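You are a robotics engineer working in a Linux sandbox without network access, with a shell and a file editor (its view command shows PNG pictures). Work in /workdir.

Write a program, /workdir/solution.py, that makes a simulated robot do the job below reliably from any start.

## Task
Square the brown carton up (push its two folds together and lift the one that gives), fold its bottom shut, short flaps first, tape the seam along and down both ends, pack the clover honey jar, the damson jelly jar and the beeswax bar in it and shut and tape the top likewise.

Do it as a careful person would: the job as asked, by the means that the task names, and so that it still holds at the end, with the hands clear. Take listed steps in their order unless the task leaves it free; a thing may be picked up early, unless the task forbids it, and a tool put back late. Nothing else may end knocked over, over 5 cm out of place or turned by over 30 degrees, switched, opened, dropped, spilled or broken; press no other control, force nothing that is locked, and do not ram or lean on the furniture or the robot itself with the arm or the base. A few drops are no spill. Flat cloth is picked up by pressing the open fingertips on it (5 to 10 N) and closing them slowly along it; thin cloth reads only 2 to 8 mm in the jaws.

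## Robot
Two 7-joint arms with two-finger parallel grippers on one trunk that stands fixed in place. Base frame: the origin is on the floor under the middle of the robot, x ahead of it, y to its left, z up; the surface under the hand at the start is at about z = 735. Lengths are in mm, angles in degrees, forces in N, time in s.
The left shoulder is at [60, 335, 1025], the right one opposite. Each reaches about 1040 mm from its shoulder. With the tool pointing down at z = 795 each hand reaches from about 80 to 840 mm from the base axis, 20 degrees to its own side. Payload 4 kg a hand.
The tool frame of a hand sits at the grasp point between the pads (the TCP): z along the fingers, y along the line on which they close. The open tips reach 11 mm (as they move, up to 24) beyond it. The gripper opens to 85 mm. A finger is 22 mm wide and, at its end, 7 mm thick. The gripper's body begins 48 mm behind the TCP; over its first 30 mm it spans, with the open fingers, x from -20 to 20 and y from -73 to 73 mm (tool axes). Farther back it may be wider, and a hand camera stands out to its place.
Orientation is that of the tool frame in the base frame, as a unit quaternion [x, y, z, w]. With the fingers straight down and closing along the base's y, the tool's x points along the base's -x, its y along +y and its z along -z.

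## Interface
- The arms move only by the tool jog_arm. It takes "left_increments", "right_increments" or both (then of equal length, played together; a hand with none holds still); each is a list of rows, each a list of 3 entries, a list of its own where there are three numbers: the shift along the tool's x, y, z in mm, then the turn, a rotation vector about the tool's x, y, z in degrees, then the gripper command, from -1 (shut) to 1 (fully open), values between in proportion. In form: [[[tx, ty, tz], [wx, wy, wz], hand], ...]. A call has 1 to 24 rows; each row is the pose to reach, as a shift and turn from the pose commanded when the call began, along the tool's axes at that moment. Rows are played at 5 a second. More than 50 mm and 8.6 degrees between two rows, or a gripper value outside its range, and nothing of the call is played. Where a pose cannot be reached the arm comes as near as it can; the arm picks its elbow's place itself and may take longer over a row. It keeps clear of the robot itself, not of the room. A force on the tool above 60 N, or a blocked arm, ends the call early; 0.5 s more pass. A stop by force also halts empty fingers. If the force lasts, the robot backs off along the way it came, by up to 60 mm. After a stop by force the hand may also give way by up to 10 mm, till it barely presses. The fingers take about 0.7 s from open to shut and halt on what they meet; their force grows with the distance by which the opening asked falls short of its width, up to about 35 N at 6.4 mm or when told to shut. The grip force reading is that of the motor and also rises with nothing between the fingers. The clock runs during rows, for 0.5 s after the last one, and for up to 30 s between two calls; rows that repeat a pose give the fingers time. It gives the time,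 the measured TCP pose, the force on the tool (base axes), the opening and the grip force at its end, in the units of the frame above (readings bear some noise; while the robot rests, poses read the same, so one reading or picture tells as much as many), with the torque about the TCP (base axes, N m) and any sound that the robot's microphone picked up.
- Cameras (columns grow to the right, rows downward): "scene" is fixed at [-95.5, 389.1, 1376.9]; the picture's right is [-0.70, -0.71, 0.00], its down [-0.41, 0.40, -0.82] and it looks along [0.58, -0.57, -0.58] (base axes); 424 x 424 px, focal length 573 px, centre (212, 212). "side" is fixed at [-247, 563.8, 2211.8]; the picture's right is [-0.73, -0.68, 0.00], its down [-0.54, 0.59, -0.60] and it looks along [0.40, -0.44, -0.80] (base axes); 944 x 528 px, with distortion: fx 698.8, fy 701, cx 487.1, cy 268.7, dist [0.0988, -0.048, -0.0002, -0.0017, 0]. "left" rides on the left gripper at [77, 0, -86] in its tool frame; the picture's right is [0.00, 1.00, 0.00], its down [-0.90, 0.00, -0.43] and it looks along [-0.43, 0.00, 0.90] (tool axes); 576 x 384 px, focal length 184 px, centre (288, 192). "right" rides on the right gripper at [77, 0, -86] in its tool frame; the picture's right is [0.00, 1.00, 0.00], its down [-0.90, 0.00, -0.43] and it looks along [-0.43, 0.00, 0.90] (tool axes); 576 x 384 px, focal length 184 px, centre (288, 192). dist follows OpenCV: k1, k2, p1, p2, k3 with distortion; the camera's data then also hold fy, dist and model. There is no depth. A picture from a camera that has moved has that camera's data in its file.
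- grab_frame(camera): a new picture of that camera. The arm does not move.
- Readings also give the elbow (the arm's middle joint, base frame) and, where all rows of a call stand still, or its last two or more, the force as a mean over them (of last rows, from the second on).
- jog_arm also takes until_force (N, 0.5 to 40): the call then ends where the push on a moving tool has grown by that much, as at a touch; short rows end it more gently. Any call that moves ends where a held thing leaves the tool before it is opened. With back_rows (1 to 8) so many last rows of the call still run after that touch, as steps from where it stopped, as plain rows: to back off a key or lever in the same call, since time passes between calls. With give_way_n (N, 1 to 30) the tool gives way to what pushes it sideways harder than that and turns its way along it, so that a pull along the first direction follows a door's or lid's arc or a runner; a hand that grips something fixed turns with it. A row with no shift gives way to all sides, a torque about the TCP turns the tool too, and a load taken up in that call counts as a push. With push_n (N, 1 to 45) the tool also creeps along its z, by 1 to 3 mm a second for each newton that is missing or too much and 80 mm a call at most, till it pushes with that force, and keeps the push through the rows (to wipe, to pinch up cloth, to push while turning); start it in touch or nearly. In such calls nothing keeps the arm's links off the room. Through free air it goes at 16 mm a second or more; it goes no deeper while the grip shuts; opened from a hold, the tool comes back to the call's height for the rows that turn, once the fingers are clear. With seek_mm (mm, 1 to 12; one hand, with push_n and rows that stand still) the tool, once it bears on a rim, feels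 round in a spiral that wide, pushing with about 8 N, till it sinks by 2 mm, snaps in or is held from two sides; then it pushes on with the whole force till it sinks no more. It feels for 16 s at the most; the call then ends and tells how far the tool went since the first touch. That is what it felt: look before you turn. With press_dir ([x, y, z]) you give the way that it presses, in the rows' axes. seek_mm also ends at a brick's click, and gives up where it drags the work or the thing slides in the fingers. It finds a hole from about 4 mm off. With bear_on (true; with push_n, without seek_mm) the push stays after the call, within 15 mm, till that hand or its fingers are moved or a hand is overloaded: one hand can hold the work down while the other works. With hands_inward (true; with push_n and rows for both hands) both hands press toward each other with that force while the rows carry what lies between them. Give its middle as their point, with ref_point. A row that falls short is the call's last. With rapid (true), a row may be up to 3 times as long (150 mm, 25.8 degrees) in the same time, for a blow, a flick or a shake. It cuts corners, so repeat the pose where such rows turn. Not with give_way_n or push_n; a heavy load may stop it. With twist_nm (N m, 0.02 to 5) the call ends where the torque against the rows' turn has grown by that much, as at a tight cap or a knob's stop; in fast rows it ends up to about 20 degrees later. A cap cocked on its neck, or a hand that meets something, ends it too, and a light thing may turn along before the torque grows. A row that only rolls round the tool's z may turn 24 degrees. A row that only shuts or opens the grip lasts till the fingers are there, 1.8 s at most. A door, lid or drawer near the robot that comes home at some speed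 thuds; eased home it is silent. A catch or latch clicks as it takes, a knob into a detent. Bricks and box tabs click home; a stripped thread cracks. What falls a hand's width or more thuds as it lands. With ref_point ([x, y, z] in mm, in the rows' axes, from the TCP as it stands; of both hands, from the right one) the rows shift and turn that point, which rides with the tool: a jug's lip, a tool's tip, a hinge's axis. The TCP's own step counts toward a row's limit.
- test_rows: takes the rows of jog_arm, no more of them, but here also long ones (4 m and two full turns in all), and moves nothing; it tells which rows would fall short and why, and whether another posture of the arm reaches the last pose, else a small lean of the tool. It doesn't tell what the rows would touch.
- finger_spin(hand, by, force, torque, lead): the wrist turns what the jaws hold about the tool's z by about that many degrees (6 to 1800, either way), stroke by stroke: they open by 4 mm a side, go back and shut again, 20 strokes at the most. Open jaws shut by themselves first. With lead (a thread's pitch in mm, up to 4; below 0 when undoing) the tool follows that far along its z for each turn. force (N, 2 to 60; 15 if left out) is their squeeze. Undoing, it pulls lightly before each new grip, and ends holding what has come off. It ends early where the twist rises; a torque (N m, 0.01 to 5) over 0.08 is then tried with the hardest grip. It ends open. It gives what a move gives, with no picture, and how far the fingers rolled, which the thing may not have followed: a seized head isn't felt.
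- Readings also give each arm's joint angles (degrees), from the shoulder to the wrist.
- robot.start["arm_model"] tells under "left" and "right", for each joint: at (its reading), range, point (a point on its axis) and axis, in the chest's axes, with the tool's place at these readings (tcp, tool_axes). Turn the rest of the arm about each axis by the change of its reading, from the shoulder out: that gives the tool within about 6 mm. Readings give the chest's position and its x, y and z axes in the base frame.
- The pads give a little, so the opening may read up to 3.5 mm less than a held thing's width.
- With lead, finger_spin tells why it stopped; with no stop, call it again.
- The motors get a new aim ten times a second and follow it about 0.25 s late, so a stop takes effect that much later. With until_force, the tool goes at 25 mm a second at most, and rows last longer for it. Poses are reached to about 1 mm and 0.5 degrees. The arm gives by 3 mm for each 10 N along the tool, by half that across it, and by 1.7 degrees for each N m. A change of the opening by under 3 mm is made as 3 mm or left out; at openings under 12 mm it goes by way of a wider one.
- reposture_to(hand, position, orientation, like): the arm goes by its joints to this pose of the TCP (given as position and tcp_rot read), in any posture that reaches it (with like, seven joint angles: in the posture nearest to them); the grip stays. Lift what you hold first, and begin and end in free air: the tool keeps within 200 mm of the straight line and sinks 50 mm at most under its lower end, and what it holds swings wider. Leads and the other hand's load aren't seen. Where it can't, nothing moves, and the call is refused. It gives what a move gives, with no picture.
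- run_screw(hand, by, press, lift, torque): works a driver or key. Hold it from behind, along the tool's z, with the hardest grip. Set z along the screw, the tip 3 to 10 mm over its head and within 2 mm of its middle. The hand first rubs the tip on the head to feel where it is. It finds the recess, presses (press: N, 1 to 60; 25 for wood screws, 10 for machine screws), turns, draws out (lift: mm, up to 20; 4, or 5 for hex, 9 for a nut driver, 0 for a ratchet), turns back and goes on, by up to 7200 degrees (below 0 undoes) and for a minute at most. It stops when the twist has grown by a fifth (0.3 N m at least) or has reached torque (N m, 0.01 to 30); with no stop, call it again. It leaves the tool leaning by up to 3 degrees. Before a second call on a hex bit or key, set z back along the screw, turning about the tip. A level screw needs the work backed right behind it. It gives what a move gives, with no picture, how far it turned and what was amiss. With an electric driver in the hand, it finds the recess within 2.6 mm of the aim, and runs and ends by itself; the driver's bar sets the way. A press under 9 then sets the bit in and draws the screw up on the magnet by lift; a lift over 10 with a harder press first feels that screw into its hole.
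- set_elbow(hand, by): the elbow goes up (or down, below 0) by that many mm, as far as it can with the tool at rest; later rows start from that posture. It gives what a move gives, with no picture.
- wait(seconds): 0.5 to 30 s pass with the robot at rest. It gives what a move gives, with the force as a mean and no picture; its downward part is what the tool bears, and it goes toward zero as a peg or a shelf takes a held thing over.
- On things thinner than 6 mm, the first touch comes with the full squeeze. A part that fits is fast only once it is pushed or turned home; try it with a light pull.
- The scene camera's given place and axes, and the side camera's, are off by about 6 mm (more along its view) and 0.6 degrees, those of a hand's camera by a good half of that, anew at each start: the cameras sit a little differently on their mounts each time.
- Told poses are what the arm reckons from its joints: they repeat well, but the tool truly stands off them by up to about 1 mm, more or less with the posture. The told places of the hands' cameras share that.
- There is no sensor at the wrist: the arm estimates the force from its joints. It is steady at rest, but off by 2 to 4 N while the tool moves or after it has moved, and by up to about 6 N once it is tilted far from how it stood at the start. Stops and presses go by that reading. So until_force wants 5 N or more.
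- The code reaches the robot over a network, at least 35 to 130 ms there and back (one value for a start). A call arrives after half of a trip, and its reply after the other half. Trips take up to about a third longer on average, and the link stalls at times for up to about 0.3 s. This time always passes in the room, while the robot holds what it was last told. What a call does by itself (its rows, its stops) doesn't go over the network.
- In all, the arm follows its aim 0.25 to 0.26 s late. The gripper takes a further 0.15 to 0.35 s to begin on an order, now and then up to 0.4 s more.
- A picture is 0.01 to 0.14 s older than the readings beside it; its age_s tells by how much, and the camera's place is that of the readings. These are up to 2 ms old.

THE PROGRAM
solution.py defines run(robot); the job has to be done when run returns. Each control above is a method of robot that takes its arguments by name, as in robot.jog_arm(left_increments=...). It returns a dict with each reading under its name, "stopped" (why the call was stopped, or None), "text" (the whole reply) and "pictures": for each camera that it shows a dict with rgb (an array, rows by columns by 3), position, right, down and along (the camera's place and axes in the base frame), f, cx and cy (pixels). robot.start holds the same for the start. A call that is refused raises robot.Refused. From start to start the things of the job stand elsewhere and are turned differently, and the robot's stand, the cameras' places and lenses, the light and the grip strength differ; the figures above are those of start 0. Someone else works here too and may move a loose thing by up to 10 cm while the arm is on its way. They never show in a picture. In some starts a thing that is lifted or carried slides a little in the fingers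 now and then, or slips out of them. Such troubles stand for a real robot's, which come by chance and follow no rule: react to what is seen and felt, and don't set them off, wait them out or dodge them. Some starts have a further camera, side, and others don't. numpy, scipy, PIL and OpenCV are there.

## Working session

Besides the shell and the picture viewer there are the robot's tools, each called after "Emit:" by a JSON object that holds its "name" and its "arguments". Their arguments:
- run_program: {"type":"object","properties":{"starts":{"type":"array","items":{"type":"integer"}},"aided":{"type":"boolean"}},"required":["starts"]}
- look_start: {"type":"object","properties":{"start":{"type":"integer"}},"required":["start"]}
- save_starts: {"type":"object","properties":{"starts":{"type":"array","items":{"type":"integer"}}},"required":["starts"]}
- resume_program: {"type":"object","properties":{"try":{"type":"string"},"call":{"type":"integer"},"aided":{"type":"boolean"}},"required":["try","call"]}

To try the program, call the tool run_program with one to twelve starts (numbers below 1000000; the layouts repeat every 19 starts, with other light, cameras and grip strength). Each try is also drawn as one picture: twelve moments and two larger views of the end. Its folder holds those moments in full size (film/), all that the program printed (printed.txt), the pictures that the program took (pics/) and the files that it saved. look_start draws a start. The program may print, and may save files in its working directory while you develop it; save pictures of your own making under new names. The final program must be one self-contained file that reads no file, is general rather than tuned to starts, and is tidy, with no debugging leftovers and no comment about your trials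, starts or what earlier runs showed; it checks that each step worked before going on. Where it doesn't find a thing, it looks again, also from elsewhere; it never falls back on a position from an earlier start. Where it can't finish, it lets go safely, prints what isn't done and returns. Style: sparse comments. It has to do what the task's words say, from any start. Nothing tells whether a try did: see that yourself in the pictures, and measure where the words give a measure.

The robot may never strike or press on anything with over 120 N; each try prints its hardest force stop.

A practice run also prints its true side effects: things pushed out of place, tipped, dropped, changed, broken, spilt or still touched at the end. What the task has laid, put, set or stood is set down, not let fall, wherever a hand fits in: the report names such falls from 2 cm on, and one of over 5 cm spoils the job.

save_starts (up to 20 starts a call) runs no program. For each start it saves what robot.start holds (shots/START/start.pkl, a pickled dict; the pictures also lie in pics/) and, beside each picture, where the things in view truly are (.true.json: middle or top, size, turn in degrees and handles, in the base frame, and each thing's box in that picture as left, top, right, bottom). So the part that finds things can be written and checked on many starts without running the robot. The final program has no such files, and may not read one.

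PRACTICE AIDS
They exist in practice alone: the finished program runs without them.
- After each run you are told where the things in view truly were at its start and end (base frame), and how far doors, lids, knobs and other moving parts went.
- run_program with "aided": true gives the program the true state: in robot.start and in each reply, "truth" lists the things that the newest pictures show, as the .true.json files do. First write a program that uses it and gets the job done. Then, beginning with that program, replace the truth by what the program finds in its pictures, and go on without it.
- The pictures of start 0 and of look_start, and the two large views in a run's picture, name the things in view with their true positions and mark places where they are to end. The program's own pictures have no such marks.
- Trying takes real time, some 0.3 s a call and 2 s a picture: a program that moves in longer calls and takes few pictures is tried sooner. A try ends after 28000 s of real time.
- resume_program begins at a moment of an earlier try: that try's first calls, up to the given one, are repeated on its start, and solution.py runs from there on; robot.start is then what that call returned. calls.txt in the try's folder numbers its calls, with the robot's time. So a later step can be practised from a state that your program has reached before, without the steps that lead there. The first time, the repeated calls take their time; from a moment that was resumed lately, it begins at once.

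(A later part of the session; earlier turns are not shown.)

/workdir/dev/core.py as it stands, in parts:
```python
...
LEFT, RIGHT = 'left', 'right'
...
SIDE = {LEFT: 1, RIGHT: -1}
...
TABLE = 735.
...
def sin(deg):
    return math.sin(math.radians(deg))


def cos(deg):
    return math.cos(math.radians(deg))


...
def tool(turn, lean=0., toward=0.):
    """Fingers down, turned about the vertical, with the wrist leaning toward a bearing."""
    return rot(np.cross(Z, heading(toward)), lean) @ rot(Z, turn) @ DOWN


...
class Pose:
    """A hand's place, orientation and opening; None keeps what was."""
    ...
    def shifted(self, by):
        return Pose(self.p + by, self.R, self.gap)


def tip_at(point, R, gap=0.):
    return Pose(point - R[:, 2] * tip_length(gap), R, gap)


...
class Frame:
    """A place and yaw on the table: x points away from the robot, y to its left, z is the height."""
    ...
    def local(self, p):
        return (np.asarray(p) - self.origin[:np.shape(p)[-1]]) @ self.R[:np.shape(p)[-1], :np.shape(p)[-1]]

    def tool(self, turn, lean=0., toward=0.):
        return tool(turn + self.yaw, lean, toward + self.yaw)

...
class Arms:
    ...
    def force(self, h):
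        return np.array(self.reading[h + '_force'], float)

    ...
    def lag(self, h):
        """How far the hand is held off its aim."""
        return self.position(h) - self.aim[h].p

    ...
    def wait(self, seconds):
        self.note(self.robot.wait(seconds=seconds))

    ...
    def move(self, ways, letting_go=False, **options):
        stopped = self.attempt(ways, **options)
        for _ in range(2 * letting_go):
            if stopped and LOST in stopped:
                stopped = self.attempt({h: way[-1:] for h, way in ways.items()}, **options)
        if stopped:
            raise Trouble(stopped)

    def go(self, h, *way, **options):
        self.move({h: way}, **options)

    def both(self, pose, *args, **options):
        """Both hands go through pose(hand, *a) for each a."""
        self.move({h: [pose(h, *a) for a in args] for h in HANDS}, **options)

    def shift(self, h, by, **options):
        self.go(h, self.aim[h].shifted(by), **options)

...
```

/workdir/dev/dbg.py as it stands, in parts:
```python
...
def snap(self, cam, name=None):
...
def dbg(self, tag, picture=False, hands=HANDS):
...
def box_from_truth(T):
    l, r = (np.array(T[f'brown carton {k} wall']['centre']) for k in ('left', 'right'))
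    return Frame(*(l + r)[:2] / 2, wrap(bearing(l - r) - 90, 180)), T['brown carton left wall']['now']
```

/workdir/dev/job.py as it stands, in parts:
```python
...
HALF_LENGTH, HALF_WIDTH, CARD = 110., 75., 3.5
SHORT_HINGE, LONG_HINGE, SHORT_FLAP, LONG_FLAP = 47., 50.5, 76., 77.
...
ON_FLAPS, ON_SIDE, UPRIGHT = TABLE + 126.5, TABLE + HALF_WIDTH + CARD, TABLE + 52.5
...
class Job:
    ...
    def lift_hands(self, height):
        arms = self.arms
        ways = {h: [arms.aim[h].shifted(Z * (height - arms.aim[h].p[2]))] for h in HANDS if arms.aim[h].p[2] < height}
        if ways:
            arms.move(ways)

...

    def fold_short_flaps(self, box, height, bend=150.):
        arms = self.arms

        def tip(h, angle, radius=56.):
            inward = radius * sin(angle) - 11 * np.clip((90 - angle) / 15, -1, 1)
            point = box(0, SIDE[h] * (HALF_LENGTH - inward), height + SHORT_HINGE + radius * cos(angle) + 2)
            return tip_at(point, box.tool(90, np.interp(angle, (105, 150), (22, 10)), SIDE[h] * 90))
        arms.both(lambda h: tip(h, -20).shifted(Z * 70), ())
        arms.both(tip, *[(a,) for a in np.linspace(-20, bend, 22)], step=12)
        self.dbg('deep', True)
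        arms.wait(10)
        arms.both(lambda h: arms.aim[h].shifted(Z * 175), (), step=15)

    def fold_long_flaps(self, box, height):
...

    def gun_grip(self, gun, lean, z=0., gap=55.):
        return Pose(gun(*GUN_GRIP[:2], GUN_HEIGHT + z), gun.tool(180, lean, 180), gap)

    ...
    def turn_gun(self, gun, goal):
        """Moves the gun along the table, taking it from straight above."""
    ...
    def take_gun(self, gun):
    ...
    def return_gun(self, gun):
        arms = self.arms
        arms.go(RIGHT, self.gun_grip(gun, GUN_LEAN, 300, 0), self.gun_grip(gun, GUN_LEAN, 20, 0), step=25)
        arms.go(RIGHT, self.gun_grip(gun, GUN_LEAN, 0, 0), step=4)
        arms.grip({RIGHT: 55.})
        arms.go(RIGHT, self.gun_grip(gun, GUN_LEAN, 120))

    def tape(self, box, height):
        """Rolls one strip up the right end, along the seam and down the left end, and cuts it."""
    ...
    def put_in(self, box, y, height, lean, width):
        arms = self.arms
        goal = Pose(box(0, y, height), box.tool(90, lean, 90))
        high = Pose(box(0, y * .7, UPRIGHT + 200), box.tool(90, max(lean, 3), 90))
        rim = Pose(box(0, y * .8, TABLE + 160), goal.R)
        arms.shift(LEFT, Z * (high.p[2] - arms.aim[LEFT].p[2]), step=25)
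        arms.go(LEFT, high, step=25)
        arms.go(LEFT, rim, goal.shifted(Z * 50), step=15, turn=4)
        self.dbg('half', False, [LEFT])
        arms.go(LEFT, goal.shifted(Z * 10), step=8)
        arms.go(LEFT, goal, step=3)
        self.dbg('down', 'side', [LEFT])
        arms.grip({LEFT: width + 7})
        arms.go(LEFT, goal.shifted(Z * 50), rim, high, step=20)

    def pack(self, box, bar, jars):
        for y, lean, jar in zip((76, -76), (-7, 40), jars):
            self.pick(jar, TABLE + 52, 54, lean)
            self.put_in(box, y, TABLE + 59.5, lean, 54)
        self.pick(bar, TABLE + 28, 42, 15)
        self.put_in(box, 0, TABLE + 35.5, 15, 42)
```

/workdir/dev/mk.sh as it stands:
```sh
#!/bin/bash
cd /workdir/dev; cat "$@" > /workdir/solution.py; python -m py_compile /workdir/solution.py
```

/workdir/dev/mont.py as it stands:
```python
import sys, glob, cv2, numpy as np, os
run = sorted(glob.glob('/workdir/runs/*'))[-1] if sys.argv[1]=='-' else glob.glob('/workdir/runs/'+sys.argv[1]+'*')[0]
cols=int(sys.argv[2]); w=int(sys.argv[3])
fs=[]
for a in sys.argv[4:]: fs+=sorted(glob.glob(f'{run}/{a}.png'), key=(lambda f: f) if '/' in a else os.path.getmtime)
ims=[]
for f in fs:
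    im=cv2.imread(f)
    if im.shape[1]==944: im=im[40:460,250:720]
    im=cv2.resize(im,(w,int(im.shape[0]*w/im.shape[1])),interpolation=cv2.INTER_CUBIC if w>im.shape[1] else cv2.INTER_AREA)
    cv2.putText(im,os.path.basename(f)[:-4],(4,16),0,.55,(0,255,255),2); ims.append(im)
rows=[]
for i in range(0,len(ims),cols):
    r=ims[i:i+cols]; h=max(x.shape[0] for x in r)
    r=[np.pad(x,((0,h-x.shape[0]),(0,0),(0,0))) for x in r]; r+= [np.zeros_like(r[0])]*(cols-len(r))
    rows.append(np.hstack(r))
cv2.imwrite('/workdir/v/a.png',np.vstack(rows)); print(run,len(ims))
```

View /workdir/v/a.png

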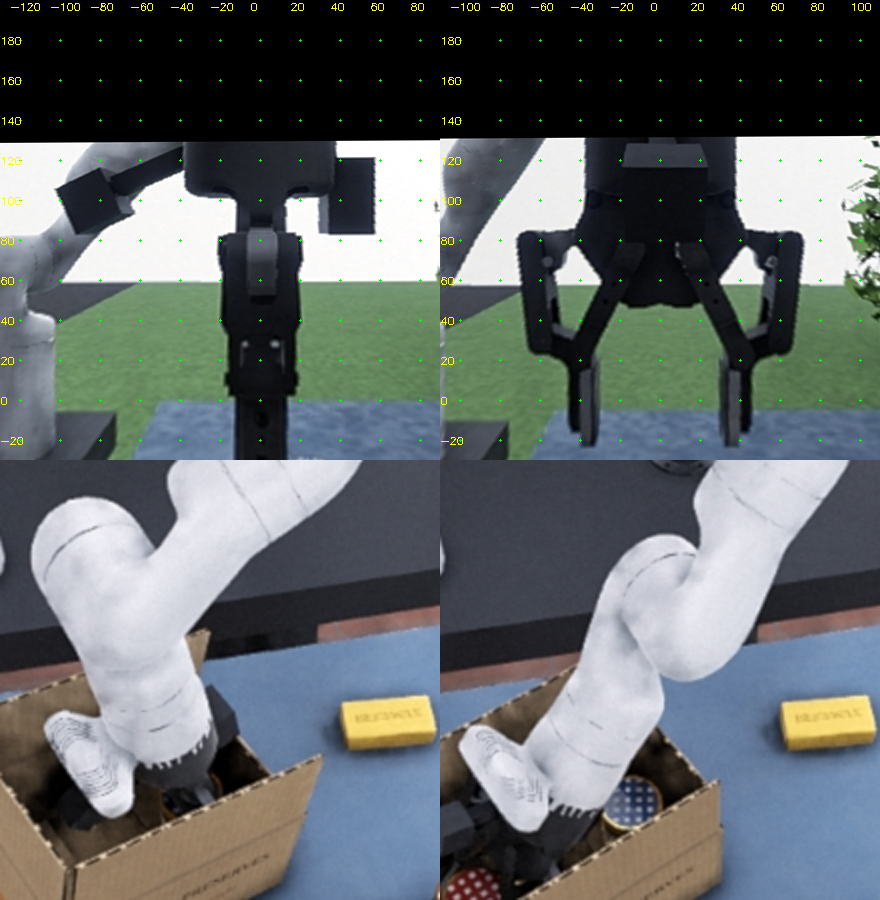

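```bash
cd /workdir/dev
python - <<'E'
s=open('/workdir/dev/job.py').read()
s=s.replace("zip((76, -76), (-7, 40), jars)","zip((75, -75), (-20, 40), jars)")
s=s.replace("""        high = Pose(box(0, y * .7, UPRIGHT + 200), box.tool(90, max(lean, 3), 90))
        rim = Pose(box(0, y * .8, TABLE + 160), goal.R)
""","""        high = Pose(box(0, y * .55, UPRIGHT + 200), box.tool(90, max(lean, 0), 90))
        rim = Pose(box(0, y * .7, TABLE + 160), box.tool(90, max(lean, -12), 90))
""")
s=s.replace("TABLE + 59.5, lean","TABLE + 58.5, lean")
open('/workdir/dev/job.py','w').write(s)
E
cat > r6.py <<'E'


def run(robot):
    j = Job(robot); a = j.arms
    box = Frame(460, -206, 24)
    a.move({RIGHT: [Pose((400, -560, 1080), tool(0), 85)], LEFT: [Pose((450, 100, 1080), tool(0), 85)]})
    j.pack(box, Frame(346, 63, 85), [Frame(482, 173, 170), Frame(558, 68, 90)])
    j.dbg('packed', 'side')
    j.lift_hands(1030)
    j.fold_short_flaps(box, UPRIGHT)
    j.dbg('short', True)
    j.fold_long_flaps(box, UPRIGHT)
    j.dbg('folded', True)
    gun = Frame(454, -522, 12)
    stand = Frame(450, -615, 5)
    a.move({RIGHT: [j.gun_grip(gun, 0, 200)], LEFT: [Pose(box(0, 150, 1030), box.tool(90, 30, 90), 85)]})
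    j.turn_gun(gun, stand)
    j.take_gun(stand)
    j.tape(box, UPRIGHT)
    j.return_gun(stand)
    j.dbg('done', True)
    j.snap('side', 'end')
E
./mk.sh core.py job.py dbg.py r6.py
```

```text
(no output)
```

Emit:
{"name": "resume_program", "arguments": {"try": "036_start7", "call": 126, "aided": true}}

```text
start 7: the program crashed; ended at 396 s after 44 calls; force stops 1, the hardest at 70 N; side effects: porch carton left top is still touched; porch carton right top is still touched; picture: runs/040_start7/film.png
truly, at the start (base frame, mm): brown carton middle [412.0, -151.0, 737.0], turned -90.0 degrees; clover honey jar middle [482.0, 173.0, 768.0], turned -95.0 degrees; brown carton inside top [367.0, -151.0, 813.0], turned -90.0 degrees; damson jelly jar middle [558.0, 68.0, 768.0], turned 1.0 degrees; beeswax bar middle [346.0, 61.0, 747.0], turned 84.0 degrees; brown carton back top flap middle [500.0, -302.0, 746.0], turned to 0.0 degrees (shut 90.0, open 0.0); brown carton back wall middle [411.0, -301.0, 746.0], turned to 178.0 degrees (shut 90.0, open 0.0); brown carton back bottom flap middle [322.0, -300.0, 746.0], turned to 0.0 degrees (shut 90.0, open 0.0); brown carton front top flap middle [501.0, -152.0, 737.0], turned to 0.0 degrees (shut 90.0, open 0.0); brown carton left top flap middle [497.0, -117.0, 743.0], turned to 0.0 degrees (shut 90.0, open 0.0); brown carton left wall middle [412.0, -116.0, 743.0], turned to 2.0 degrees (shut 90.0, open 0.0); red tape gun middle [444.0, -513.0, 764.0], turned 5.0 degrees; brown carton front bottom flap middle [323.0, -150.0, 737.0], turned to 0.0 degrees (shut 90.0, open 0.0); brown carton left bottom flap middle [327.0, -115.0, 743.0], turned to 0.0 degrees (shut 90.0,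 open 0.0); carton leaflet middle [759.0, -200.0, 868.0], turned -90.0 degrees
truly, at the end (base frame, mm): brown carton middle [529.0, -172.0, 787.0], turned -66.0 degrees; clover honey jar middle [431.0, -138.0, 775.0], turned -151.0 degrees; brown carton inside top [459.0, -203.0, 743.0], turned -66.0 degrees; damson jelly jar middle [491.0, -275.0, 775.0], turned 25.0 degrees; beeswax bar middle [461.0, -206.0, 754.0], turned 114.0 degrees; brown carton right top flap middle [490.0, -275.0, 820.0], turned to 111.0 degrees (shut 90.0, open 0.0); brown carton left top flap middle [430.0, -136.0, 821.0], turned to 110.0 degrees (shut 90.0, open 0.0); brown carton right wall middle [505.0, -308.0, 787.0], turned to 88.4 degrees (shut 90.0, open 0.0); brown carton left wall middle [414.0, -103.0, 787.0], turned to 88.4 degrees (shut 90.0, open 0.0); brown carton front top flap middle [529.0, -172.0, 876.0], turned to 0.9 degrees (shut 90.0, open 0.0); brown carton back top flap middle [391.0, -238.0, 876.0], turned to 0.7 degrees (shut 90.0, open 0.0); brown carton right bottom flap middle [489.0, -273.0, 741.0], turned to 89.9 degrees (shut 90.0, open 0.0); brown carton left bottom flap middle [431.0, -138.0, 741.0], turned to 89.9 degrees (shut 90.0, open 0.0); brown carton back wall middle [390.0, -238.0, 787.0], turned to 91.6 degrees (shut 90.0, open 0.0); brown carton front bottom flap middle [494.0, -188.0, 737.0], turned to 90.2 degrees (shut 90.0, open 0.0); brown carton back bottom flap middle [425.0, -223.0, 737.0], turned to 90.2 degrees (shut 90.0, open 0.0)
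truly, parts that move: brown carton back top flap turns from 90 (shut) to 0 (open) degrees: 0 at the start, 0 to 0.7 on the way, 0.7 at the end; brown carton back wall turns from 90 (shut) to 0 (open) degrees: 178 at the start, 91.6 to 178 on the way, 91.6 at the end; brown carton back bottom flap turns from 90 (shut) to 0 (open) degrees: 0 at the start, 0 to 90.2 on the way, 90.2 at the end; brown carton front top flap turns from 90 (shut) to 0 (open) degrees: 0 at the start, 0 to 0.9 on the way, 0.9 at the end; brown carton left top flap turns from 90 (shut) to 0 (open) degrees: 0 at the start, 0 to 110 on the way, 110 at the end; brown carton left wall turns from 90 (shut) to 0 (open) degrees: 2 at the start, 2 to 88.4 on the way, 88.4 at the end; brown carton front bottom flap turns from 90 (shut) to 0 (open) degrees: 0 at the start, 0 to 90.2 on the way, 90.2 at the end; brown carton left bottom flap turns from 90 (shut) to 0 (open) degrees: 0 at the start, 0 to 89.9 on the way, 89.9 at the end
1283.0
[down] t=349.1 
   l [ 491.1 -275.   793.6] lag [ 0.6 -0.5  0.1] F [-3.7  2.8  0.5] T [-0.1 -0.3  0.3] 53.6 40 56 -18 84 32 3 -11 ez 1258.0
   ST bbf=90.2 btf=0.7 fbf=90.2 ftf=0.9 lbf=89.9 ltf=0.0 lw=88.4 rbf=89.9 rtf=0.1 | box 460 -206 23.9 | clover [431.0, -138.0, 775.0] -151.0 0 | damson [491.0, -275.0, 775.0] 25.0 0 | beeswax [346.0, 63.0, 747.0] 85.0 0
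[picked] t=361.5 
   l [346.4  62.5 762.8] lag [ 0.4 -0.5 -0.2] F [-1.7 -0.6  1.9] T [ 0.1 -0.3  0.1] 42.2 8 43 -35 124 43 15 20 ez 1334.0
[half] t=371.3 
   l [ 460.3 -206.6  820.4] lag [ 0.3 -0.6 -0.1] F [-0.5  1.8  1.3] T [-0.1 -0.1  0.1] 42.2 34 57 -37 71 37 48 -9 ez 1259.0
[down] t=374.4 
   l [ 460.8 -206.2  770.7] lag [ 0.8 -0.2  0.2] F [-3.   1.6  2.1] T [-0.1 -0.3  0.1] 42.2 35 60 -34 72 39 42 -11 ez 1236.0
   ST bbf=90.2 btf=0.7 fbf=90.2 ftf=0.9 lbf=89.9 ltf=0.0 lw=88.4 rbf=89.9 rtf=0.1 | box 460 -206 23.9 | clover [431.0, -138.0, 775.0] -151.0 0 | damson [491.0, -275.0, 775.0] 25.0 0 | beeswax [461.0, -206.0, 755.0] 114.0 0
[packed] t=379.8 
   l [ 460.4 -206.5  988.2] lag [ 0.4 -0.5  0.7] F [-2.4  2.   0. ] T [-0.2 -0.4  0. ] 49.2 35 48 -42 57 30 70 -3 ez 1311.9
   r [ 399.6 -559.5 1078.6] lag [-0.4  0.5 -1.4] F [ 0.4 -1.4 -1.4] T [0.4 0.1 0.3] 85.1 -78 52 -107 83 52 107 163 ez 1290.1
   ST bbf=90.2 btf=0.7 fbf=90.2 ftf=0.9 lbf=89.9 ltf=0.0 lw=88.4 rbf=89.9 rtf=0.1 | box 460 -206 23.9 | clover [431.0, -138.0, 775.0] -151.0 0 | damson [491.0, -275.0, 775.0] 25.0 0 | beeswax [461.0, -206.0, 754.0] 114.0 0
Traceback (most recent call last):
  File "solution.py", line 585, in run
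    j.fold_short_flaps(box, UPRIGHT)
    ~~~~~~~~~~~~~~~~~~^^^^^^^^^^^^^^
  File "solution.py", line 368, in fold_short_flaps
    arms.both(tip, *[(a,) for a in np.linspace(-20, bend, 22)], step=12)
    ~~~~~~~~~^^^^^^^^^^^^^^^^^^^^^^^^^^^^^^^^^^^^^^^^^^^^^^^^^^^^^^^^^^^
  File "solution.py", line 221, in both
    self.move({h: [pose(h, *a) for a in args] for h in HANDS}, **options)
    ~~~~~~~~~^^^^^^^^^^^^^^^^^^^^^^^^^^^^^^^^^^^^^^^^^^^^^^^^^^^^^^^^^^^^
  File "solution.py", line 214, in move
    raise Trouble(stopped)
<run_path>.Trouble: stopped in row 13 (right hand): the force on the tool passed its limit at 70 N (the readings are from after the stop); the commanded pose is now the measured one
```

```bash
cd /workdir/dev
python - <<'E'
s=open('/workdir/dev/job.py').read()
a=s.index("    def fold_short_flaps(")
b=s.index("    def gun_grip(")
s=s[:a]+'''    def fold_flaps(self, box, height):
        """Folds the short flaps, keeps both down with one open hand and folds the long flaps over them."""
        arms = self.arms

        def short(h, angle):
            radius = np.interp(angle, (50, 98), (58, 67 if h == LEFT else 45))
            inward = radius * sin(angle) - np.interp(angle, (70, 95), (3 if h == LEFT else 9, 0))
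            point = box(-40 * SIDE[h], SIDE[h] * (HALF_LENGTH - inward), height + SHORT_HINGE + radius * cos(angle) + 2)
            if h == RIGHT:
                return tip_at(point, box.tool(180, 35, -90))
            R = box.tool(0, np.interp(angle, (50, 95), (20, 0)), 90)
            return tip_at(point - 42.5 * R[:, 1], R, 85.)

        def long(h, inward, z):
            point = box(-SIDE[h] * (HALF_WIDTH - inward), SIDE[h] * 30, height + LONG_HINGE + z)
            return tip_at(point, box.tool(90 - SIDE[h] * 90, 35, SIDE[h] * 90))

        def fold_long(h):
            arms.go(h, long(h, 25, 105), long(h, -34, 105), long(h, -34, 62))
            arms.go(h, *[long(h, 58 * sin(a) - 14 * cos(a), 58 * cos(a) + 7 * sin(a)) for a in np.linspace(0, 92, 14)], step=10)
        arms.both(lambda h: short(h, -22).shifted(Z * 70), ())
        arms.both(short, *[(a,) for a in np.linspace(-22, 98, 18)], step=12)
        self.dbg('short', True)
        arms.shift(RIGHT, Z * 100, step=15)
        fold_long(RIGHT)
        self.dbg('far', True)
        arms.shift(LEFT, Z * 100, step=15)
        self.dbg('left_off', True)
        fold_long(LEFT)
        self.dbg('long', True)
        arms.wait(15)
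        arms.both(long, (40, 30), (25, 70), (20, 130), step=20)

'''+s[b:]
open('/workdir/dev/job.py','w').write(s)
E
cat > r6.py <<'E'


def run(robot):
    j = Job(robot); a = j.arms
    box = Frame(460, -206, 24)
    j.lift_hands(1030)
    j.fold_flaps(box, UPRIGHT)
    j.dbg('folded', True)
    gun = Frame(454, -522, 12)
    stand = Frame(450, -615, 5)
    a.move({RIGHT: [j.gun_grip(gun, 0, 200)], LEFT: [Pose(box(0, 150, 1030), box.tool(90, 30, 90), 85)]})
    j.turn_gun(gun, stand)
    j.take_gun(stand)
    j.tape(box, UPRIGHT)
    j.return_gun(stand)
    j.dbg('done', True)
    j.snap('side', 'end')
E
./mk.sh core.py job.py dbg.py r6.py; tail -7 ../runs/040_start7/calls.txt; grep -n "" ../runs/025_start7/calls.txt | sed -n 30,56p | tr '\n' ';'; grep '^\[' ../runs/025_start7/printed.txt
```

```text
164 379.8 s jog_arm
165 379.9 s grab_frame
166 380.9 s jog_arm
167 385.0 s jog_arm
168 389.0 s jog_arm
169 392.4 s jog_arm
170 395.7 s jog_arm
30:30 60.8 s grab_frame;31:31 61.0 s grab_frame;32:32 62.9 s jog_arm;33:33 68.4 s jog_arm;34:34 71.0 s jog_arm;35:35 71.1 s grab_frame;36:36 75.9 s jog_arm;37:37 76.0 s grab_frame;38:38 81.7 s wait;39:39 84.7 s jog_arm;40:40 87.3 s jog_arm;41:41 88.7 s jog_arm;42:42 88.9 s grab_frame;43:43 92.1 s jog_arm;44:44 95.5 s jog_arm;45:45 98.8 s jog_arm;46:46 98.9 s grab_frame;47:47 109.5 s wait;48:48 111.9 s jog_arm;49:49 112.0 s grab_frame;50:50 116.4 s jog_arm;51:51 120.4 s jog_arm;52:52 120.5 s grab_frame;53:53 136.2 s wait;54:54 138.4 s jog_arm;55:55 138.5 s grab_frame;[folds {'left': np.float64(120.4174094442684), 'right': np.float64(-259.8160437932704)} {'left': np.float64(735.1803524957742), 'right': np.float64(742.4804959672404)}] t=21.9 
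[slid] t=44.5 
[opened] t=46.8 
[squeeze] t=49.6 
[rolled] t=55.1 
[free] t=60.7 
[pinched] t=71.0 
[bent] t=75.9 
[squared] t=88.7 
[deep] t=98.8 
[short] t=111.9 
[long] t=120.4 
[folded] t=138.4 
```

Emit:
{"name": "resume_program", "arguments": {"try": "040_start7", "call": 165, "aided": true}}

```text
start 7: the program crashed; ended at 502 s after 45 calls; force stops 0; side effects: porch carton back top is still touched; porch tape gun is still touched; picture: runs/041_start7/film.png
truly, at the start (base frame, mm): brown carton middle [412.0, -151.0, 737.0], turned -90.0 degrees; clover honey jar middle [482.0, 173.0, 768.0], turned -95.0 degrees; brown carton inside top [367.0, -151.0, 813.0], turned -90.0 degrees; damson jelly jar middle [558.0, 68.0, 768.0], turned 1.0 degrees; beeswax bar middle [346.0, 61.0, 747.0], turned 84.0 degrees; brown carton back top flap middle [500.0, -302.0, 746.0], turned to 0.0 degrees (shut 90.0, open 0.0); brown carton back wall middle [411.0, -301.0, 746.0], turned to 178.0 degrees (shut 90.0, open 0.0); brown carton back bottom flap middle [322.0, -300.0, 746.0], turned to 0.0 degrees (shut 90.0, open 0.0); brown carton front top flap middle [501.0, -152.0, 737.0], turned to 0.0 degrees (shut 90.0, open 0.0); brown carton left top flap middle [497.0, -117.0, 743.0], turned to 0.0 degrees (shut 90.0, open 0.0); brown carton left wall middle [412.0, -116.0, 743.0], turned to 2.0 degrees (shut 90.0, open 0.0); red tape gun middle [444.0, -513.0, 764.0], turned 5.0 degrees; brown carton front bottom flap middle [323.0, -150.0, 737.0], turned to 0.0 degrees (shut 90.0, open 0.0); brown carton left bottom flap middle [327.0, -115.0, 743.0], turned to 0.0 degrees (shut 90.0, open 0.0); carton leaflet middle [759.0,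 -200.0, 868.0], turned -90.0 degrees
truly, at the end (base frame, mm): brown carton middle [629.0, -291.0, 787.0], turned -112.0 degrees; clover honey jar middle [584.0, -198.0, 775.0], turned 163.0 degrees; brown carton inside top [558.0, -262.0, 743.0], turned -112.0 degrees; damson jelly jar middle [520.0, -335.0, 775.0], turned -23.0 degrees; beeswax bar middle [550.0, -268.0, 754.0], turned 66.0 degrees; brown carton back top flap middle [485.0, -236.0, 876.0], turned to -1.1 degrees (shut 90.0, open 0.0); brown carton left top flap middle [586.0, -196.0, 835.0], turned to 88.1 degrees (shut 90.0, open 0.0); red tape gun middle [420.0, -116.0, 899.0], turned -83.0 degrees; brown carton back wall middle [485.0, -237.0, 787.0], turned to 91.6 degrees (shut 90.0, open 0.0); brown carton left wall middle [600.0, -160.0, 787.0], turned to 88.4 degrees (shut 90.0, open 0.0); brown carton front top flap middle [604.0, -281.0, 864.0], turned to 46.6 degrees (shut 90.0, open 0.0); brown carton left bottom flap middle [586.0, -196.0, 740.0], turned to 89.7 degrees (shut 90.0, open 0.0); brown carton back bottom flap middle [521.0, -251.0, 737.0], turned to 90.0 degrees (shut 90.0, open 0.0); brown carton right top flap middle [528.0, -332.0, 837.0], turned to 85.2 degrees (shut 90.0, open 0.0); brown carton front bottom flap middle [594.0, -277.0, 737.0], turned to 90.0 degrees (shut 90.0, open 0.0); brown carton right bottom flap middle [529.0, -332.0, 740.0], turned to 89.7 degrees (shut 90.0, open 0.0)
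truly, parts that move: brown carton back top flap turns from 90 (shut) to 0 (open) degrees: 0 at the start, -11.7 to 8.6 on the way, -1.1 at the end; brown carton back wall turns from 90 (shut) to 0 (open) degrees: 178 at the start, 91.6 to 178 on the way, 91.6 at the end; brown carton back bottom flap turns from 90 (shut) to 0 (open) degrees: 0 at the start, 0 to 90.2 on the way, 90 at the end; brown carton front top flap turns from 90 (shut) to 0 (open) degrees: 0 at the start, 0 to 87.5 on the way, 46.6 at the end; brown carton left top flap turns from 90 (shut) to 0 (open) degrees: 0 at the start, 0 to 95.9 on the way, 88.1 at the end; brown carton left wall turns from 90 (shut) to 0 (open) degrees: 2 at the start, 2 to 88.4 on the way, 88.4 at the end; brown carton front bottom flap turns from 90 (shut) to 0 (open) degrees: 0 at the start, 0 to 90.2 on the way, 90 at the end; brown carton left bottom flap turns from 90 (shut) to 0 (open) degrees: 0 at the start, 0 to 89.9 on the way, 89.7 at the end
ded] t=426.7 
   l [ 392.7 -187.4  987.6] lag [ 0.8  0.9 -0.1] F [-2.3  1.7 -0.7] T [-0.3 -0.4  0.1] 0.0 16 39 -63 96 58 38 55 ez 1354.1
   r [ 526.8 -223.5  986.7] lag [-1.3  0.2 -1. ] F [-0.6 -0.8 -2.2] T [ 0.3  0.2 -0. ] 0.0 -33 48 -56 75 4 80 9 ez 1307.2
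   ST bbf=90.1 btf=1.5 fbf=90.1 ftf=48.0 lbf=89.8 ltf=88.1 lw=88.4 rbf=89.8 rtf=85.4 | box 523 -200 -0.5 | clover [525.0, -127.0, 775.0] -176.0 0 | damson [523.0, -276.0, 775.0] 0.0 0 | beeswax [524.0, -202.0, 754.0] 90.0 0
[gun] t=447.4 
   r [ 407.1 -635.9  764.1] lag [-0.5 -1.1  0.1] F [ 1.  -0.4 -1.9] T [-0.1  0.2  0.1] 21.8 -101 64 -47 124 38 -6 45 ez 1216.9
[give 11.3 roller [  -4.7 -130.8  -60. ]] t=471.0 
   r [ 546.9 -407.2  945.8] lag [-0.4 -5.  -0.2] F [ 2.2 -8.7 -5. ] T [-1.   0.1  0.6] 22.6 -78 83 -107 112 74 57 160 ez 1078.9
[give 6.2 roller [  -4.7 -130.7  -59.5]] t=472.0 
   r [ 548.1 -409.4  944.9] lag [-1.3 -2.7 -1.1] F [-0.7 -4.8 -6.4] T [-0.7  0.2  0.3] 22.6 -78 84 -108 112 73 57 161 ez 1074.0
[upA roller [  -4.4 -130.8   -4.5]] t=475.0 
   r [ 548.3 -408.8 1000.2] lag [-1.1 -2.1 -1.8] F [ 1.9 -5.4 -6.7] T [-0.8  0.5  0.3] 22.6 -77 79 -112 108 67 60 161 ez 1112.9
[half roller [  1.5 -27.7   9.5]] t=483.5 
   r [ 483.9 -260.  1034.7] lag [-0.1 -0.1 -0.6] F [ 4.3 -1.1 -4.1] T [-0.  -0.3  0.2] 21.8 -69 50 -115 130 84 51 121 ez 1298.2
   ST bbf=90.0 btf=8.6 fbf=90.0 ftf=47.2 lbf=89.7 ltf=88.1 lw=88.4 rbf=89.7 rtf=90.9 | F [597.0, -198.0, 792.0] -90.0 92 | wall [521.0, -88.0, 789.0]   | clover [522.0, -127.0, 777.0] -175.0 2 | damson [521.0, -276.0, 777.0] 0.0 2 | beeswax [523.0, -202.0, 756.0] 90.0 2 | red [491.0, -276.0, 989.0] -66.0 90
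Traceback (most recent call last):
  File "solution.py", line 597, in run
    j.tape(box, UPRIGHT)
    ~~~~~~^^^^^^^^^^^^^^
  File "solution.py", line 481, in tape
    arms.go(RIGHT, gun(120, 10.5, -20), gun(127, 9, -22), gun(131, 4, -28), step=3, turn=3)
    ~~~~~~~^^^^^^^^^^^^^^^^^^^^^^^^^^^^^^^^^^^^^^^^^^^^^^^^^^^^^^^^^^^^^^^^^^^^^^^^^^^^^^^^
  File "solution.py", line 217, in go
    self.move({h: way}, **options)
    ~~~~~~~~~^^^^^^^^^^^^^^^^^^^^^
  File "solution.py", line 214, in move
    raise Trouble(stopped)
<run_path>.Trouble: stopped in row 12 (right hand): the held thing left the tool; the commanded pose is now the measured one
```

```bash
cd /workdir/dev; head -22 ../runs/041_start7/printed.txt | cut -c1-190; python mont.py - 3 400 'd0[1-5]*'
```

```text
[short] t=391.7 
   l [ 423.5 -220.2  839.2] lag [0.5 1.  1. ] F [-2.2  0.8  3.5] T [ 0.2 -0.2 -0. ] 85.1 41 67 -52 47 48 81 79 ez 1192.1
   r [ 527.4 -260.8  851. ] lag [-1.4  1.3  1. ] F [-1.4  2.   3.1] T [0.  0.3 0.2] 0.0 -36 59 -51 82 10 68 16 ez 1244.9
   ST bbf=90.2 btf=0.7 fbf=90.2 ftf=0.9 lbf=89.9 ltf=95.9 lw=88.4 rbf=89.9 rtf=99.0 | box 460 -206 23.9 | clover [431.0, -138.0, 775.0] -151.0 0 | damson [491.0, -275.0, 775.0] 25.0 0 | bees
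[far] t=399.5 
   l [ 422.  -221.9  839.9] lag [-1.  -0.7  1.7] F [-2.8 -0.5  3.2] T [-0.1 -0.1 -0.1] 85.1 41 67 -52 48 48 81 79 ez 1193.1
   r [ 493.6 -238.9  863.7] lag [0.7 0.4 1. ] F [0.3 1.3 2.3] T [ 0.2  0.2 -0. ] 0.0 -37 55 -53 90 9 62 14 ez 1269.0
   ST bbf=90.2 btf=0.7 fbf=90.2 ftf=87.2 lbf=89.9 ltf=95.2 lw=88.4 rbf=89.9 rtf=94.9 | box 450 -209 22.0 | clover [423.0, -141.0, 775.0] -153.0 0 | damson [479.0, -279.0, 775.0] 23.0 0 | bee
[left_off] t=401.7 
   l [ 423.5 -220.5  937.9] lag [ 0.5  0.7 -0.3] F [-0.2  0.6 -2.2] T [-0.1 -0.2  0.1] 85.1 44 62 -52 37 44 93 84 ez 1226.0
   r [ 493.4 -239.   863.4] lag [0.5 0.3 0.7] F [-0.1  1.8  2.7] T [ 0.2  0.2 -0. ] 0.0 -37 55 -53 90 9 62 14 ez 1269.1
   ST bbf=90.2 btf=0.7 fbf=90.2 ftf=87.2 lbf=89.9 ltf=89.6 lw=88.4 rbf=89.9 rtf=89.4 | box 450 -209 22.0 | clover [423.0, -141.0, 775.0] -153.0 0 | damson [479.0, -279.0, 775.0] 23.0 0 | bee
[long] t=408.5 
   l [ 427.2 -172.1  862.2] lag [ 0.1  0.6 -0.5] F [-3.9  2.3  1.1] T [-0.2 -0.5  0.2] 0.0 21 46 -44 103 77 19 40 ez 1320.0
   r [ 492.1 -240.1  861.3] lag [-0.8 -0.8 -1.4] F [-1.2  1.6 -1.4] T [-0.1  0.2  0.2] 0.0 -37 55 -53 90 10 62 14 ez 1269.0
   ST bbf=90.1 btf=1.5 fbf=90.1 ftf=64.4 lbf=89.8 ltf=88.7 lw=88.4 rbf=89.8 rtf=87.3 | box 523 -200 -0.5 | clover [525.0, -127.0, 775.0] -176.0 0 | damson [523.0, -276.0, 775.0] 0.0 0 | bees
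[folded] t=426.7 
   l [ 392.7 -187.4  987.6] lag [ 0.8  0.9 -0.1] F [-2.3  1.7 -0.7] T [-0.3 -0.4  0.1] 0.0 16 39 -63 96 58 38 55 ez 1354.1
   r [ 526.8 -223.5  986.7] lag [-1.3  0.2 -1. ] F [-0.6 -0.8 -2.2] T [ 0.3  0.2 -0. ] 0.0 -33 48 -56 75 4 80 9 ez 1307.2
   ST bbf=90.1 btf=1.5 fbf=90.1 ftf=48.0 lbf=89.8 ltf=88.1 lw=88.4 rbf=89.8 rtf=85.4 | box 523 -200 -0.5 | clover [525.0, -127.0, 775.0] -176.0 0 | damson [523.0, -276.0, 775.0] 0.0 0 | bees
[gun] t=447.4 
   r [ 407.1 -635.9  764.1] lag [-0.5 -1.1  0.1] F [ 1.  -0.4 -1.9] T [-0.1  0.2  0.1] 21.8 -101 64 -47 124 38 -6 45 ez 1216.9
/workdir/runs/041_start7 5
```

View /workdir/v/a.png

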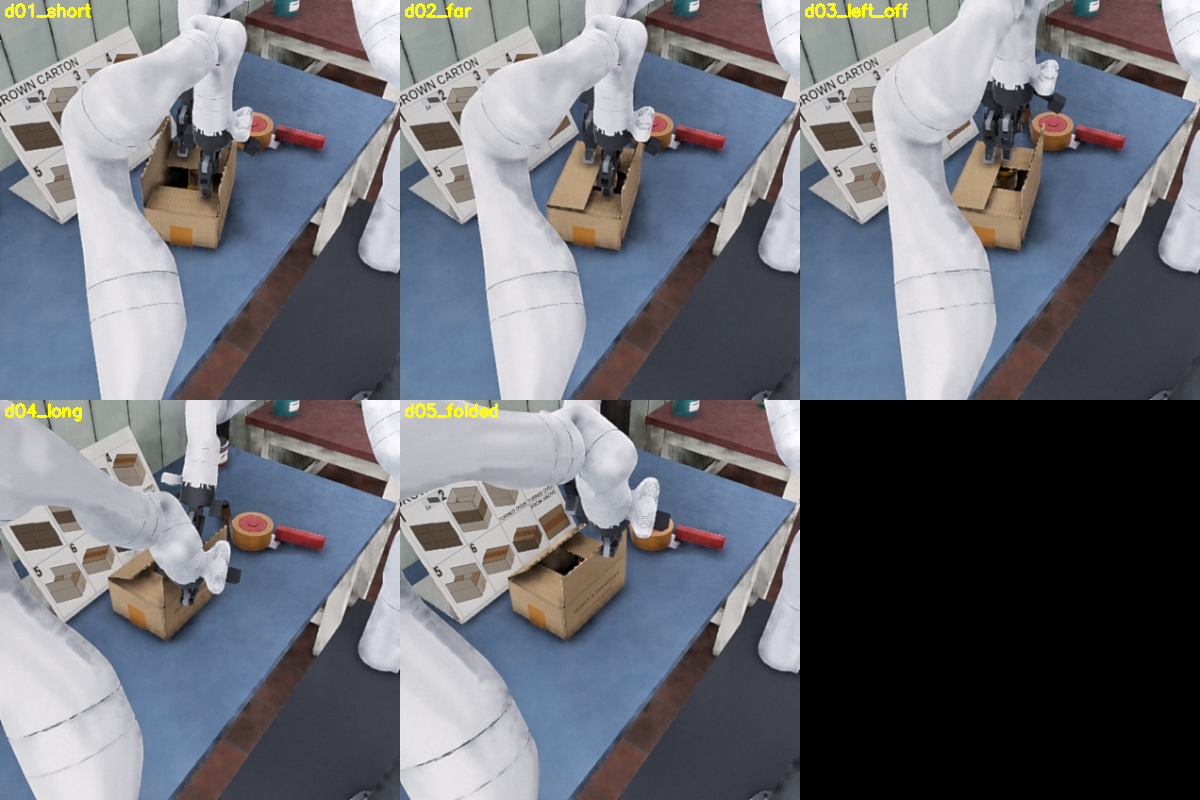

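```bash
cd /workdir/dev; sed -n 166,176p ../runs/041_start7/calls.txt; cat > r7.py <<'E'


def run(robot):
    j = Job(robot); arms = j.arms
    box = Frame(460, -206, 24); height = UPRIGHT
    def long(h, inward, z, y=30):
        point = box(-SIDE[h] * (HALF_WIDTH - inward), SIDE[h] * y, height + LONG_HINGE + z)
        return tip_at(point, box.tool(90 - SIDE[h] * 90, 35, SIDE[h] * 90))
    def show(tag, h):
        T = j.snap('scene'); T.update(j.snap('side'))
        b, _ = box_from_truth(T)
        print(tag, box.local(b.origin)[:2], round(b.yaw - 24, 1), [''.join(w[0] for w in k.split()[2:]) + f"={t['now']}" for k, t in sorted(T.items()) if 'top flap' in k], T['brown carton']['tilt'] if 'brown carton' in T else '', box.R.T @ arms.force(h), box.R.T @ arms.lag(h))
    def fold_long(h):
        arms.go(h, long(h, 25, 105), long(h, -34, 105), long(h, -34, 62))
        show('at', h)
        for a in np.linspace(0, 98, 9):
            arms.go(h, long(h, 58 * sin(a) - 14 * cos(a), 58 * cos(a) + 7 * sin(a)), step=5)
            show(f'{a:.0f}', h)
    arms.shift(RIGHT, Z * 100, step=15)
    fold_long(RIGHT)
    arms.shift(LEFT, Z * 100, step=15)
    fold_long(LEFT)
E
./mk.sh core.py job.py dbg.py r7.py
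```

```text
166 381.1 s jog_arm
167 386.5 s jog_arm
168 391.7 s jog_arm
169 391.8 s grab_frame
170 393.9 s jog_arm
171 395.7 s jog_arm
172 399.5 s jog_arm
173 399.6 s grab_frame
174 401.7 s jog_arm
175 401.8 s grab_frame
176 404.5 s jog_arm
```

Emit:
{"name": "resume_program", "arguments": {"try": "041_start7", "call": 169, "aided": true}}

```text
start 7: the program ran to its end; ended at 429 s after 62 calls; force stops 0; side effects: porch carton back top is still touched; porch carton front top is still touched; picture: runs/042_start7/film.png
truly, at the start (base frame, mm): brown carton middle [412.0, -151.0, 737.0], turned -90.0 degrees; clover honey jar middle [482.0, 173.0, 768.0], turned -95.0 degrees; brown carton inside top [367.0, -151.0, 813.0], turned -90.0 degrees; damson jelly jar middle [558.0, 68.0, 768.0], turned 1.0 degrees; beeswax bar middle [346.0, 61.0, 747.0], turned 84.0 degrees; brown carton back top flap middle [500.0, -302.0, 746.0], turned to 0.0 degrees (shut 90.0, open 0.0); brown carton back wall middle [411.0, -301.0, 746.0], turned to 178.0 degrees (shut 90.0, open 0.0); brown carton back bottom flap middle [322.0, -300.0, 746.0], turned to 0.0 degrees (shut 90.0, open 0.0); brown carton front top flap middle [501.0, -152.0, 737.0], turned to 0.0 degrees (shut 90.0, open 0.0); brown carton left top flap middle [497.0, -117.0, 743.0], turned to 0.0 degrees (shut 90.0, open 0.0); brown carton left wall middle [412.0, -116.0, 743.0], turned to 2.0 degrees (shut 90.0, open 0.0); red tape gun middle [444.0, -513.0, 764.0], turned 5.0 degrees; brown carton front bottom flap middle [323.0, -150.0, 737.0], turned to 0.0 degrees (shut 90.0, open 0.0); brown carton left bottom flap middle [327.0, -115.0, 743.0], turned to 0.0 degrees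 (shut 90.0, open 0.0); carton leaflet middle [759.0, -200.0, 868.0], turned -90.0 degrees
truly, at the end (base frame, mm): brown carton middle [524.0, -179.0, 787.0], turned -69.0 degrees; clover honey jar middle [427.0, -140.0, 775.0], turned -154.0 degrees; brown carton inside top [452.0, -206.0, 743.0], turned -69.0 degrees; damson jelly jar middle [481.0, -279.0, 775.0], turned 22.0 degrees; beeswax bar middle [455.0, -210.0, 754.0], turned 111.0 degrees; brown carton left top flap middle [428.0, -139.0, 834.0], turned to 90.0 degrees (shut 90.0, open 0.0); brown carton right top flap middle [479.0, -277.0, 834.0], turned to 90.0 degrees (shut 90.0, open 0.0); brown carton front top flap middle [488.0, -193.0, 838.0], turned to 90.3 degrees (shut 90.0, open 0.0); brown carton back top flap middle [418.0, -224.0, 838.0], turned to 90.3 degrees (shut 90.0, open 0.0); brown carton left wall middle [413.0, -104.0, 787.0], turned to 88.4 degrees (shut 90.0, open 0.0); brown carton right wall middle [493.0, -313.0, 787.0], turned to 88.4 degrees (shut 90.0, open 0.0); brown carton back wall middle [382.0, -238.0, 787.0], turned to 91.6 degrees (shut 90.0, open 0.0); brown carton left bottom flap middle [427.0, -139.0, 740.0], turned to 89.8 degrees (shut 90.0, open 0.0); brown carton right bottom flap middle [479.0, -277.0, 740.0], turned to 89.8 degrees (shut 90.0, open 0.0); brown carton front bottom flap middle [488.0, -193.0, 737.0], turned to 90.1 degrees (shut 90.0, open 0.0); brown carton back bottom flap middle [418.0, -224.0, 737.0], turned to 90.1 degrees (shut 90.0, open 0.0)
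truly, parts that move: brown carton back top flap turns from 90 (shut) to 0 (open) degrees: 0 at the start, 0 to 90.3 on the way, 90.3 at the end; brown carton back wall turns from 90 (shut) to 0 (open) degrees: 178 at the start, 91.6 to 178 on the way, 91.6 at the end; brown carton back bottom flap turns from 90 (shut) to 0 (open) degrees: 0 at the start, 0 to 90.2 on the way, 90.1 at the end; brown carton front top flap turns from 90 (shut) to 0 (open) degrees: 0 at the start, 0 to 90.5 on the way, 90.3 at the end; brown carton left top flap turns from 90 (shut) to 0 (open) degrees: 0 at the start, 0 to 95.9 on the way, 90 at the end; brown carton left wall turns from 90 (shut) to 0 (open) degrees: 2 at the start, 2 to 88.4 on the way, 88.4 at the end; brown carton front bottom flap turns from 90 (shut) to 0 (open) degrees: 0 at the start, 0 to 90.2 on the way, 90.1 at the end; brown carton left bottom flap turns from 90 (shut) to 0 (open) degrees: 0 at the start, 0 to 89.9 on the way, 89.8 at the end
at [-0.3  0.7] -0.1 ['btf=0.7', 'ftf=0.9', 'ltf=95.3', 'rtf=94.5'] 90 [ 1.1  0.5 -1.4] [ 0.1 -1.5 -3. ]
0 [-0.3  0.7] -0.1 ['btf=0.7', 'ftf=1.0', 'ltf=95.3', 'rtf=94.5'] 90 [ 2.  -1.6 -0.2] [-0.1 -1.2 -2.6]
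12 [-2.2 -0.1] -0.9 ['btf=0.7', 'ftf=8.9', 'ltf=95.3', 'rtf=94.7'] 90 [ 3.1 -2.4 -2.4] [ 1.8 -3.3 -3.1]
24 [-7.6  0.1] -2.0 ['btf=0.7', 'ftf=14.4', 'ltf=95.3', 'rtf=94.9'] 90 [ 4.8 -3.2 -0.2] [ 3.2 -3.8 -1.8]
37 [-8.1  0.3] -2.2 ['btf=0.7', 'ftf=27.5', 'ltf=95.3', 'rtf=94.9'] 90 [ 6.4 -1.9  0.7] [ 3.1 -3.5 -0.8]
49 [-8.1  0.3] -2.2 ['btf=0.7', 'ftf=41.6', 'ltf=95.3', 'rtf=94.9'] 90 [ 6.7 -1.1  2. ] [ 2.8 -3.  -0.8]
61 [-8.1  0.3] -2.2 ['btf=0.7', 'ftf=56.3', 'ltf=95.3', 'rtf=94.9'] 90 [ 6.4 -0.1  1.6] [ 2.1 -2.5 -0.9]
74 [-8.1  0.3] -2.2 ['btf=0.7', 'ftf=69.3', 'ltf=95.3', 'rtf=94.9'] 90 [3.2 2.  2.2] [ 2.2 -2.  -0.4]
86 [-8.1  0.3] -2.2 ['btf=0.7', 'ftf=82.6', 'ltf=95.3', 'rtf=94.9'] 90 [4.9 1.1 1.9] [ 0.9 -1.7 -0.4]
98 [-8.1  0.3] -2.2 ['btf=0.7', 'ftf=90.5', 'ltf=95.3', 'rtf=94.8'] 90 [ 3.  -1.7 10.2] [ 2.4 -2.   3.5]
at [-8.1  0.3] -2.2 ['btf=0.7', 'ftf=90.3', 'ltf=90.0', 'rtf=90.0'] 90 [-2.7  4.   1.7] [-0.2 -0.2 -1.4]
0 [-8.1  0.3] -2.2 ['btf=6.3', 'ftf=90.3', 'ltf=90.0', 'rtf=90.0'] 90 [-6.2  5.5  2.4] [-1.4 -0.4  0.1]
12 [-7.6  0.1] -2.5 ['btf=14.5', 'ftf=90.3', 'ltf=90.0', 'rtf=90.0'] 90 [-8.   4.   1.5] [-5.2 -0.9 -1.4]
24 [-7.4  0.6] -3.1 ['btf=25.7', 'ftf=90.3', 'ltf=90.0', 'rtf=90.0'] 90 [-9.2  3.8  1.4] [-5.6 -0.1 -2.4]
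37 [-7.4  0.6] -3.1 ['btf=37.7', 'ftf=90.3', 'ltf=90.0', 'rtf=90.0'] 90 [-8.8  3.4  3.4] [-5.9 -1.1 -1. ]
49 [-7.4  0.6] -3.1 ['btf=50.5', 'ftf=90.3', 'ltf=90.0', 'rtf=90.0'] 90 [-8.2  3.1  2.6] [-3.5 -1.2  0.1]
61 [-7.4  0.6] -3.1 ['btf=62.1', 'ftf=90.3', 'ltf=90.0', 'rtf=90.0'] 90 [-7.3  3.9  3.2] [-2.7 -1.5  0.6]
74 [-7.4  0.6] -3.1 ['btf=72.7', 'ftf=90.3', 'ltf=90.0', 'rtf=90.0'] 90 [-6.3  2.9  3.8] [-2.  -1.4  1.1]
86 [-7.4  0.6] -3.1 ['btf=83.1', 'ftf=90.3', 'ltf=90.0', 'rtf=90.0'] 90 [-2.3  3.2  4.5] [-0.8 -1.6  0.6]
98 [-7.4  0.6] -3.1 ['btf=90.3', 'ftf=90.3', 'ltf=90.0', 'rtf=90.0'] 90 [-3.4  3.   8.5] [-0.5 -2.1  3.4]
```

```bash
cd /workdir/dev; python - <<'E'
s=open('/workdir/dev/job.py').read()
s=s.replace("""            arms.go(h, long(h, 25, 105), long(h, -34, 105), long(h, -34, 62))
            arms.go(h, *[long(h, 58 * sin(a) - 14 * cos(a), 58 * cos(a) + 7 * sin(a)) for a in np.linspace(0, 92, 14)], step=10)
""","""            arms.go(h, long(h, 25, 105), long(h, -26, 105), long(h, -26, 80))
            for a in (0, 6, 12, 18, 25, 33, 42, 55, 70, 85, 98):
                r = np.interp(a, (0, 25, 55), (73, 58, 48))
                arms.go(h, long(h, r * sin(a) - 14 * cos(a), r * cos(a) + 7 * sin(a)), step=4)
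                self.show(box, f'{a}', h)
""")
s=s.replace("SIDE[h] * 30, height + LONG_HINGE","SIDE[h] * 10, height + LONG_HINGE")
open('/workdir/dev/job.py','w').write(s)
E
cat > r7.py <<'E'


def show(j, box, tag, h):
    arms = j.arms
    T = j.snap('scene'); T.update(j.snap('side'))
    b, _ = box_from_truth(T)
    print(tag, box.local(b.origin)[:2], round(b.yaw - box.yaw, 1), [t['now'] for k, t in sorted(T.items()) if 'bottom flap' in k], T['brown carton']['tilt'] if 'brown carton' in T else '', box.R.T @ arms.force(h), box.R.T @ arms.lag(h))
Job.show = show
def run(robot):
    j = Job(robot); arms = j.arms
    j.dbg = lambda *a, **k: None
    j.fold_flaps(Frame(459, -200, 25), ON_FLAPS)
E
./mk.sh core.py job.py dbg.py r7.py
```

```text
(no output)
```

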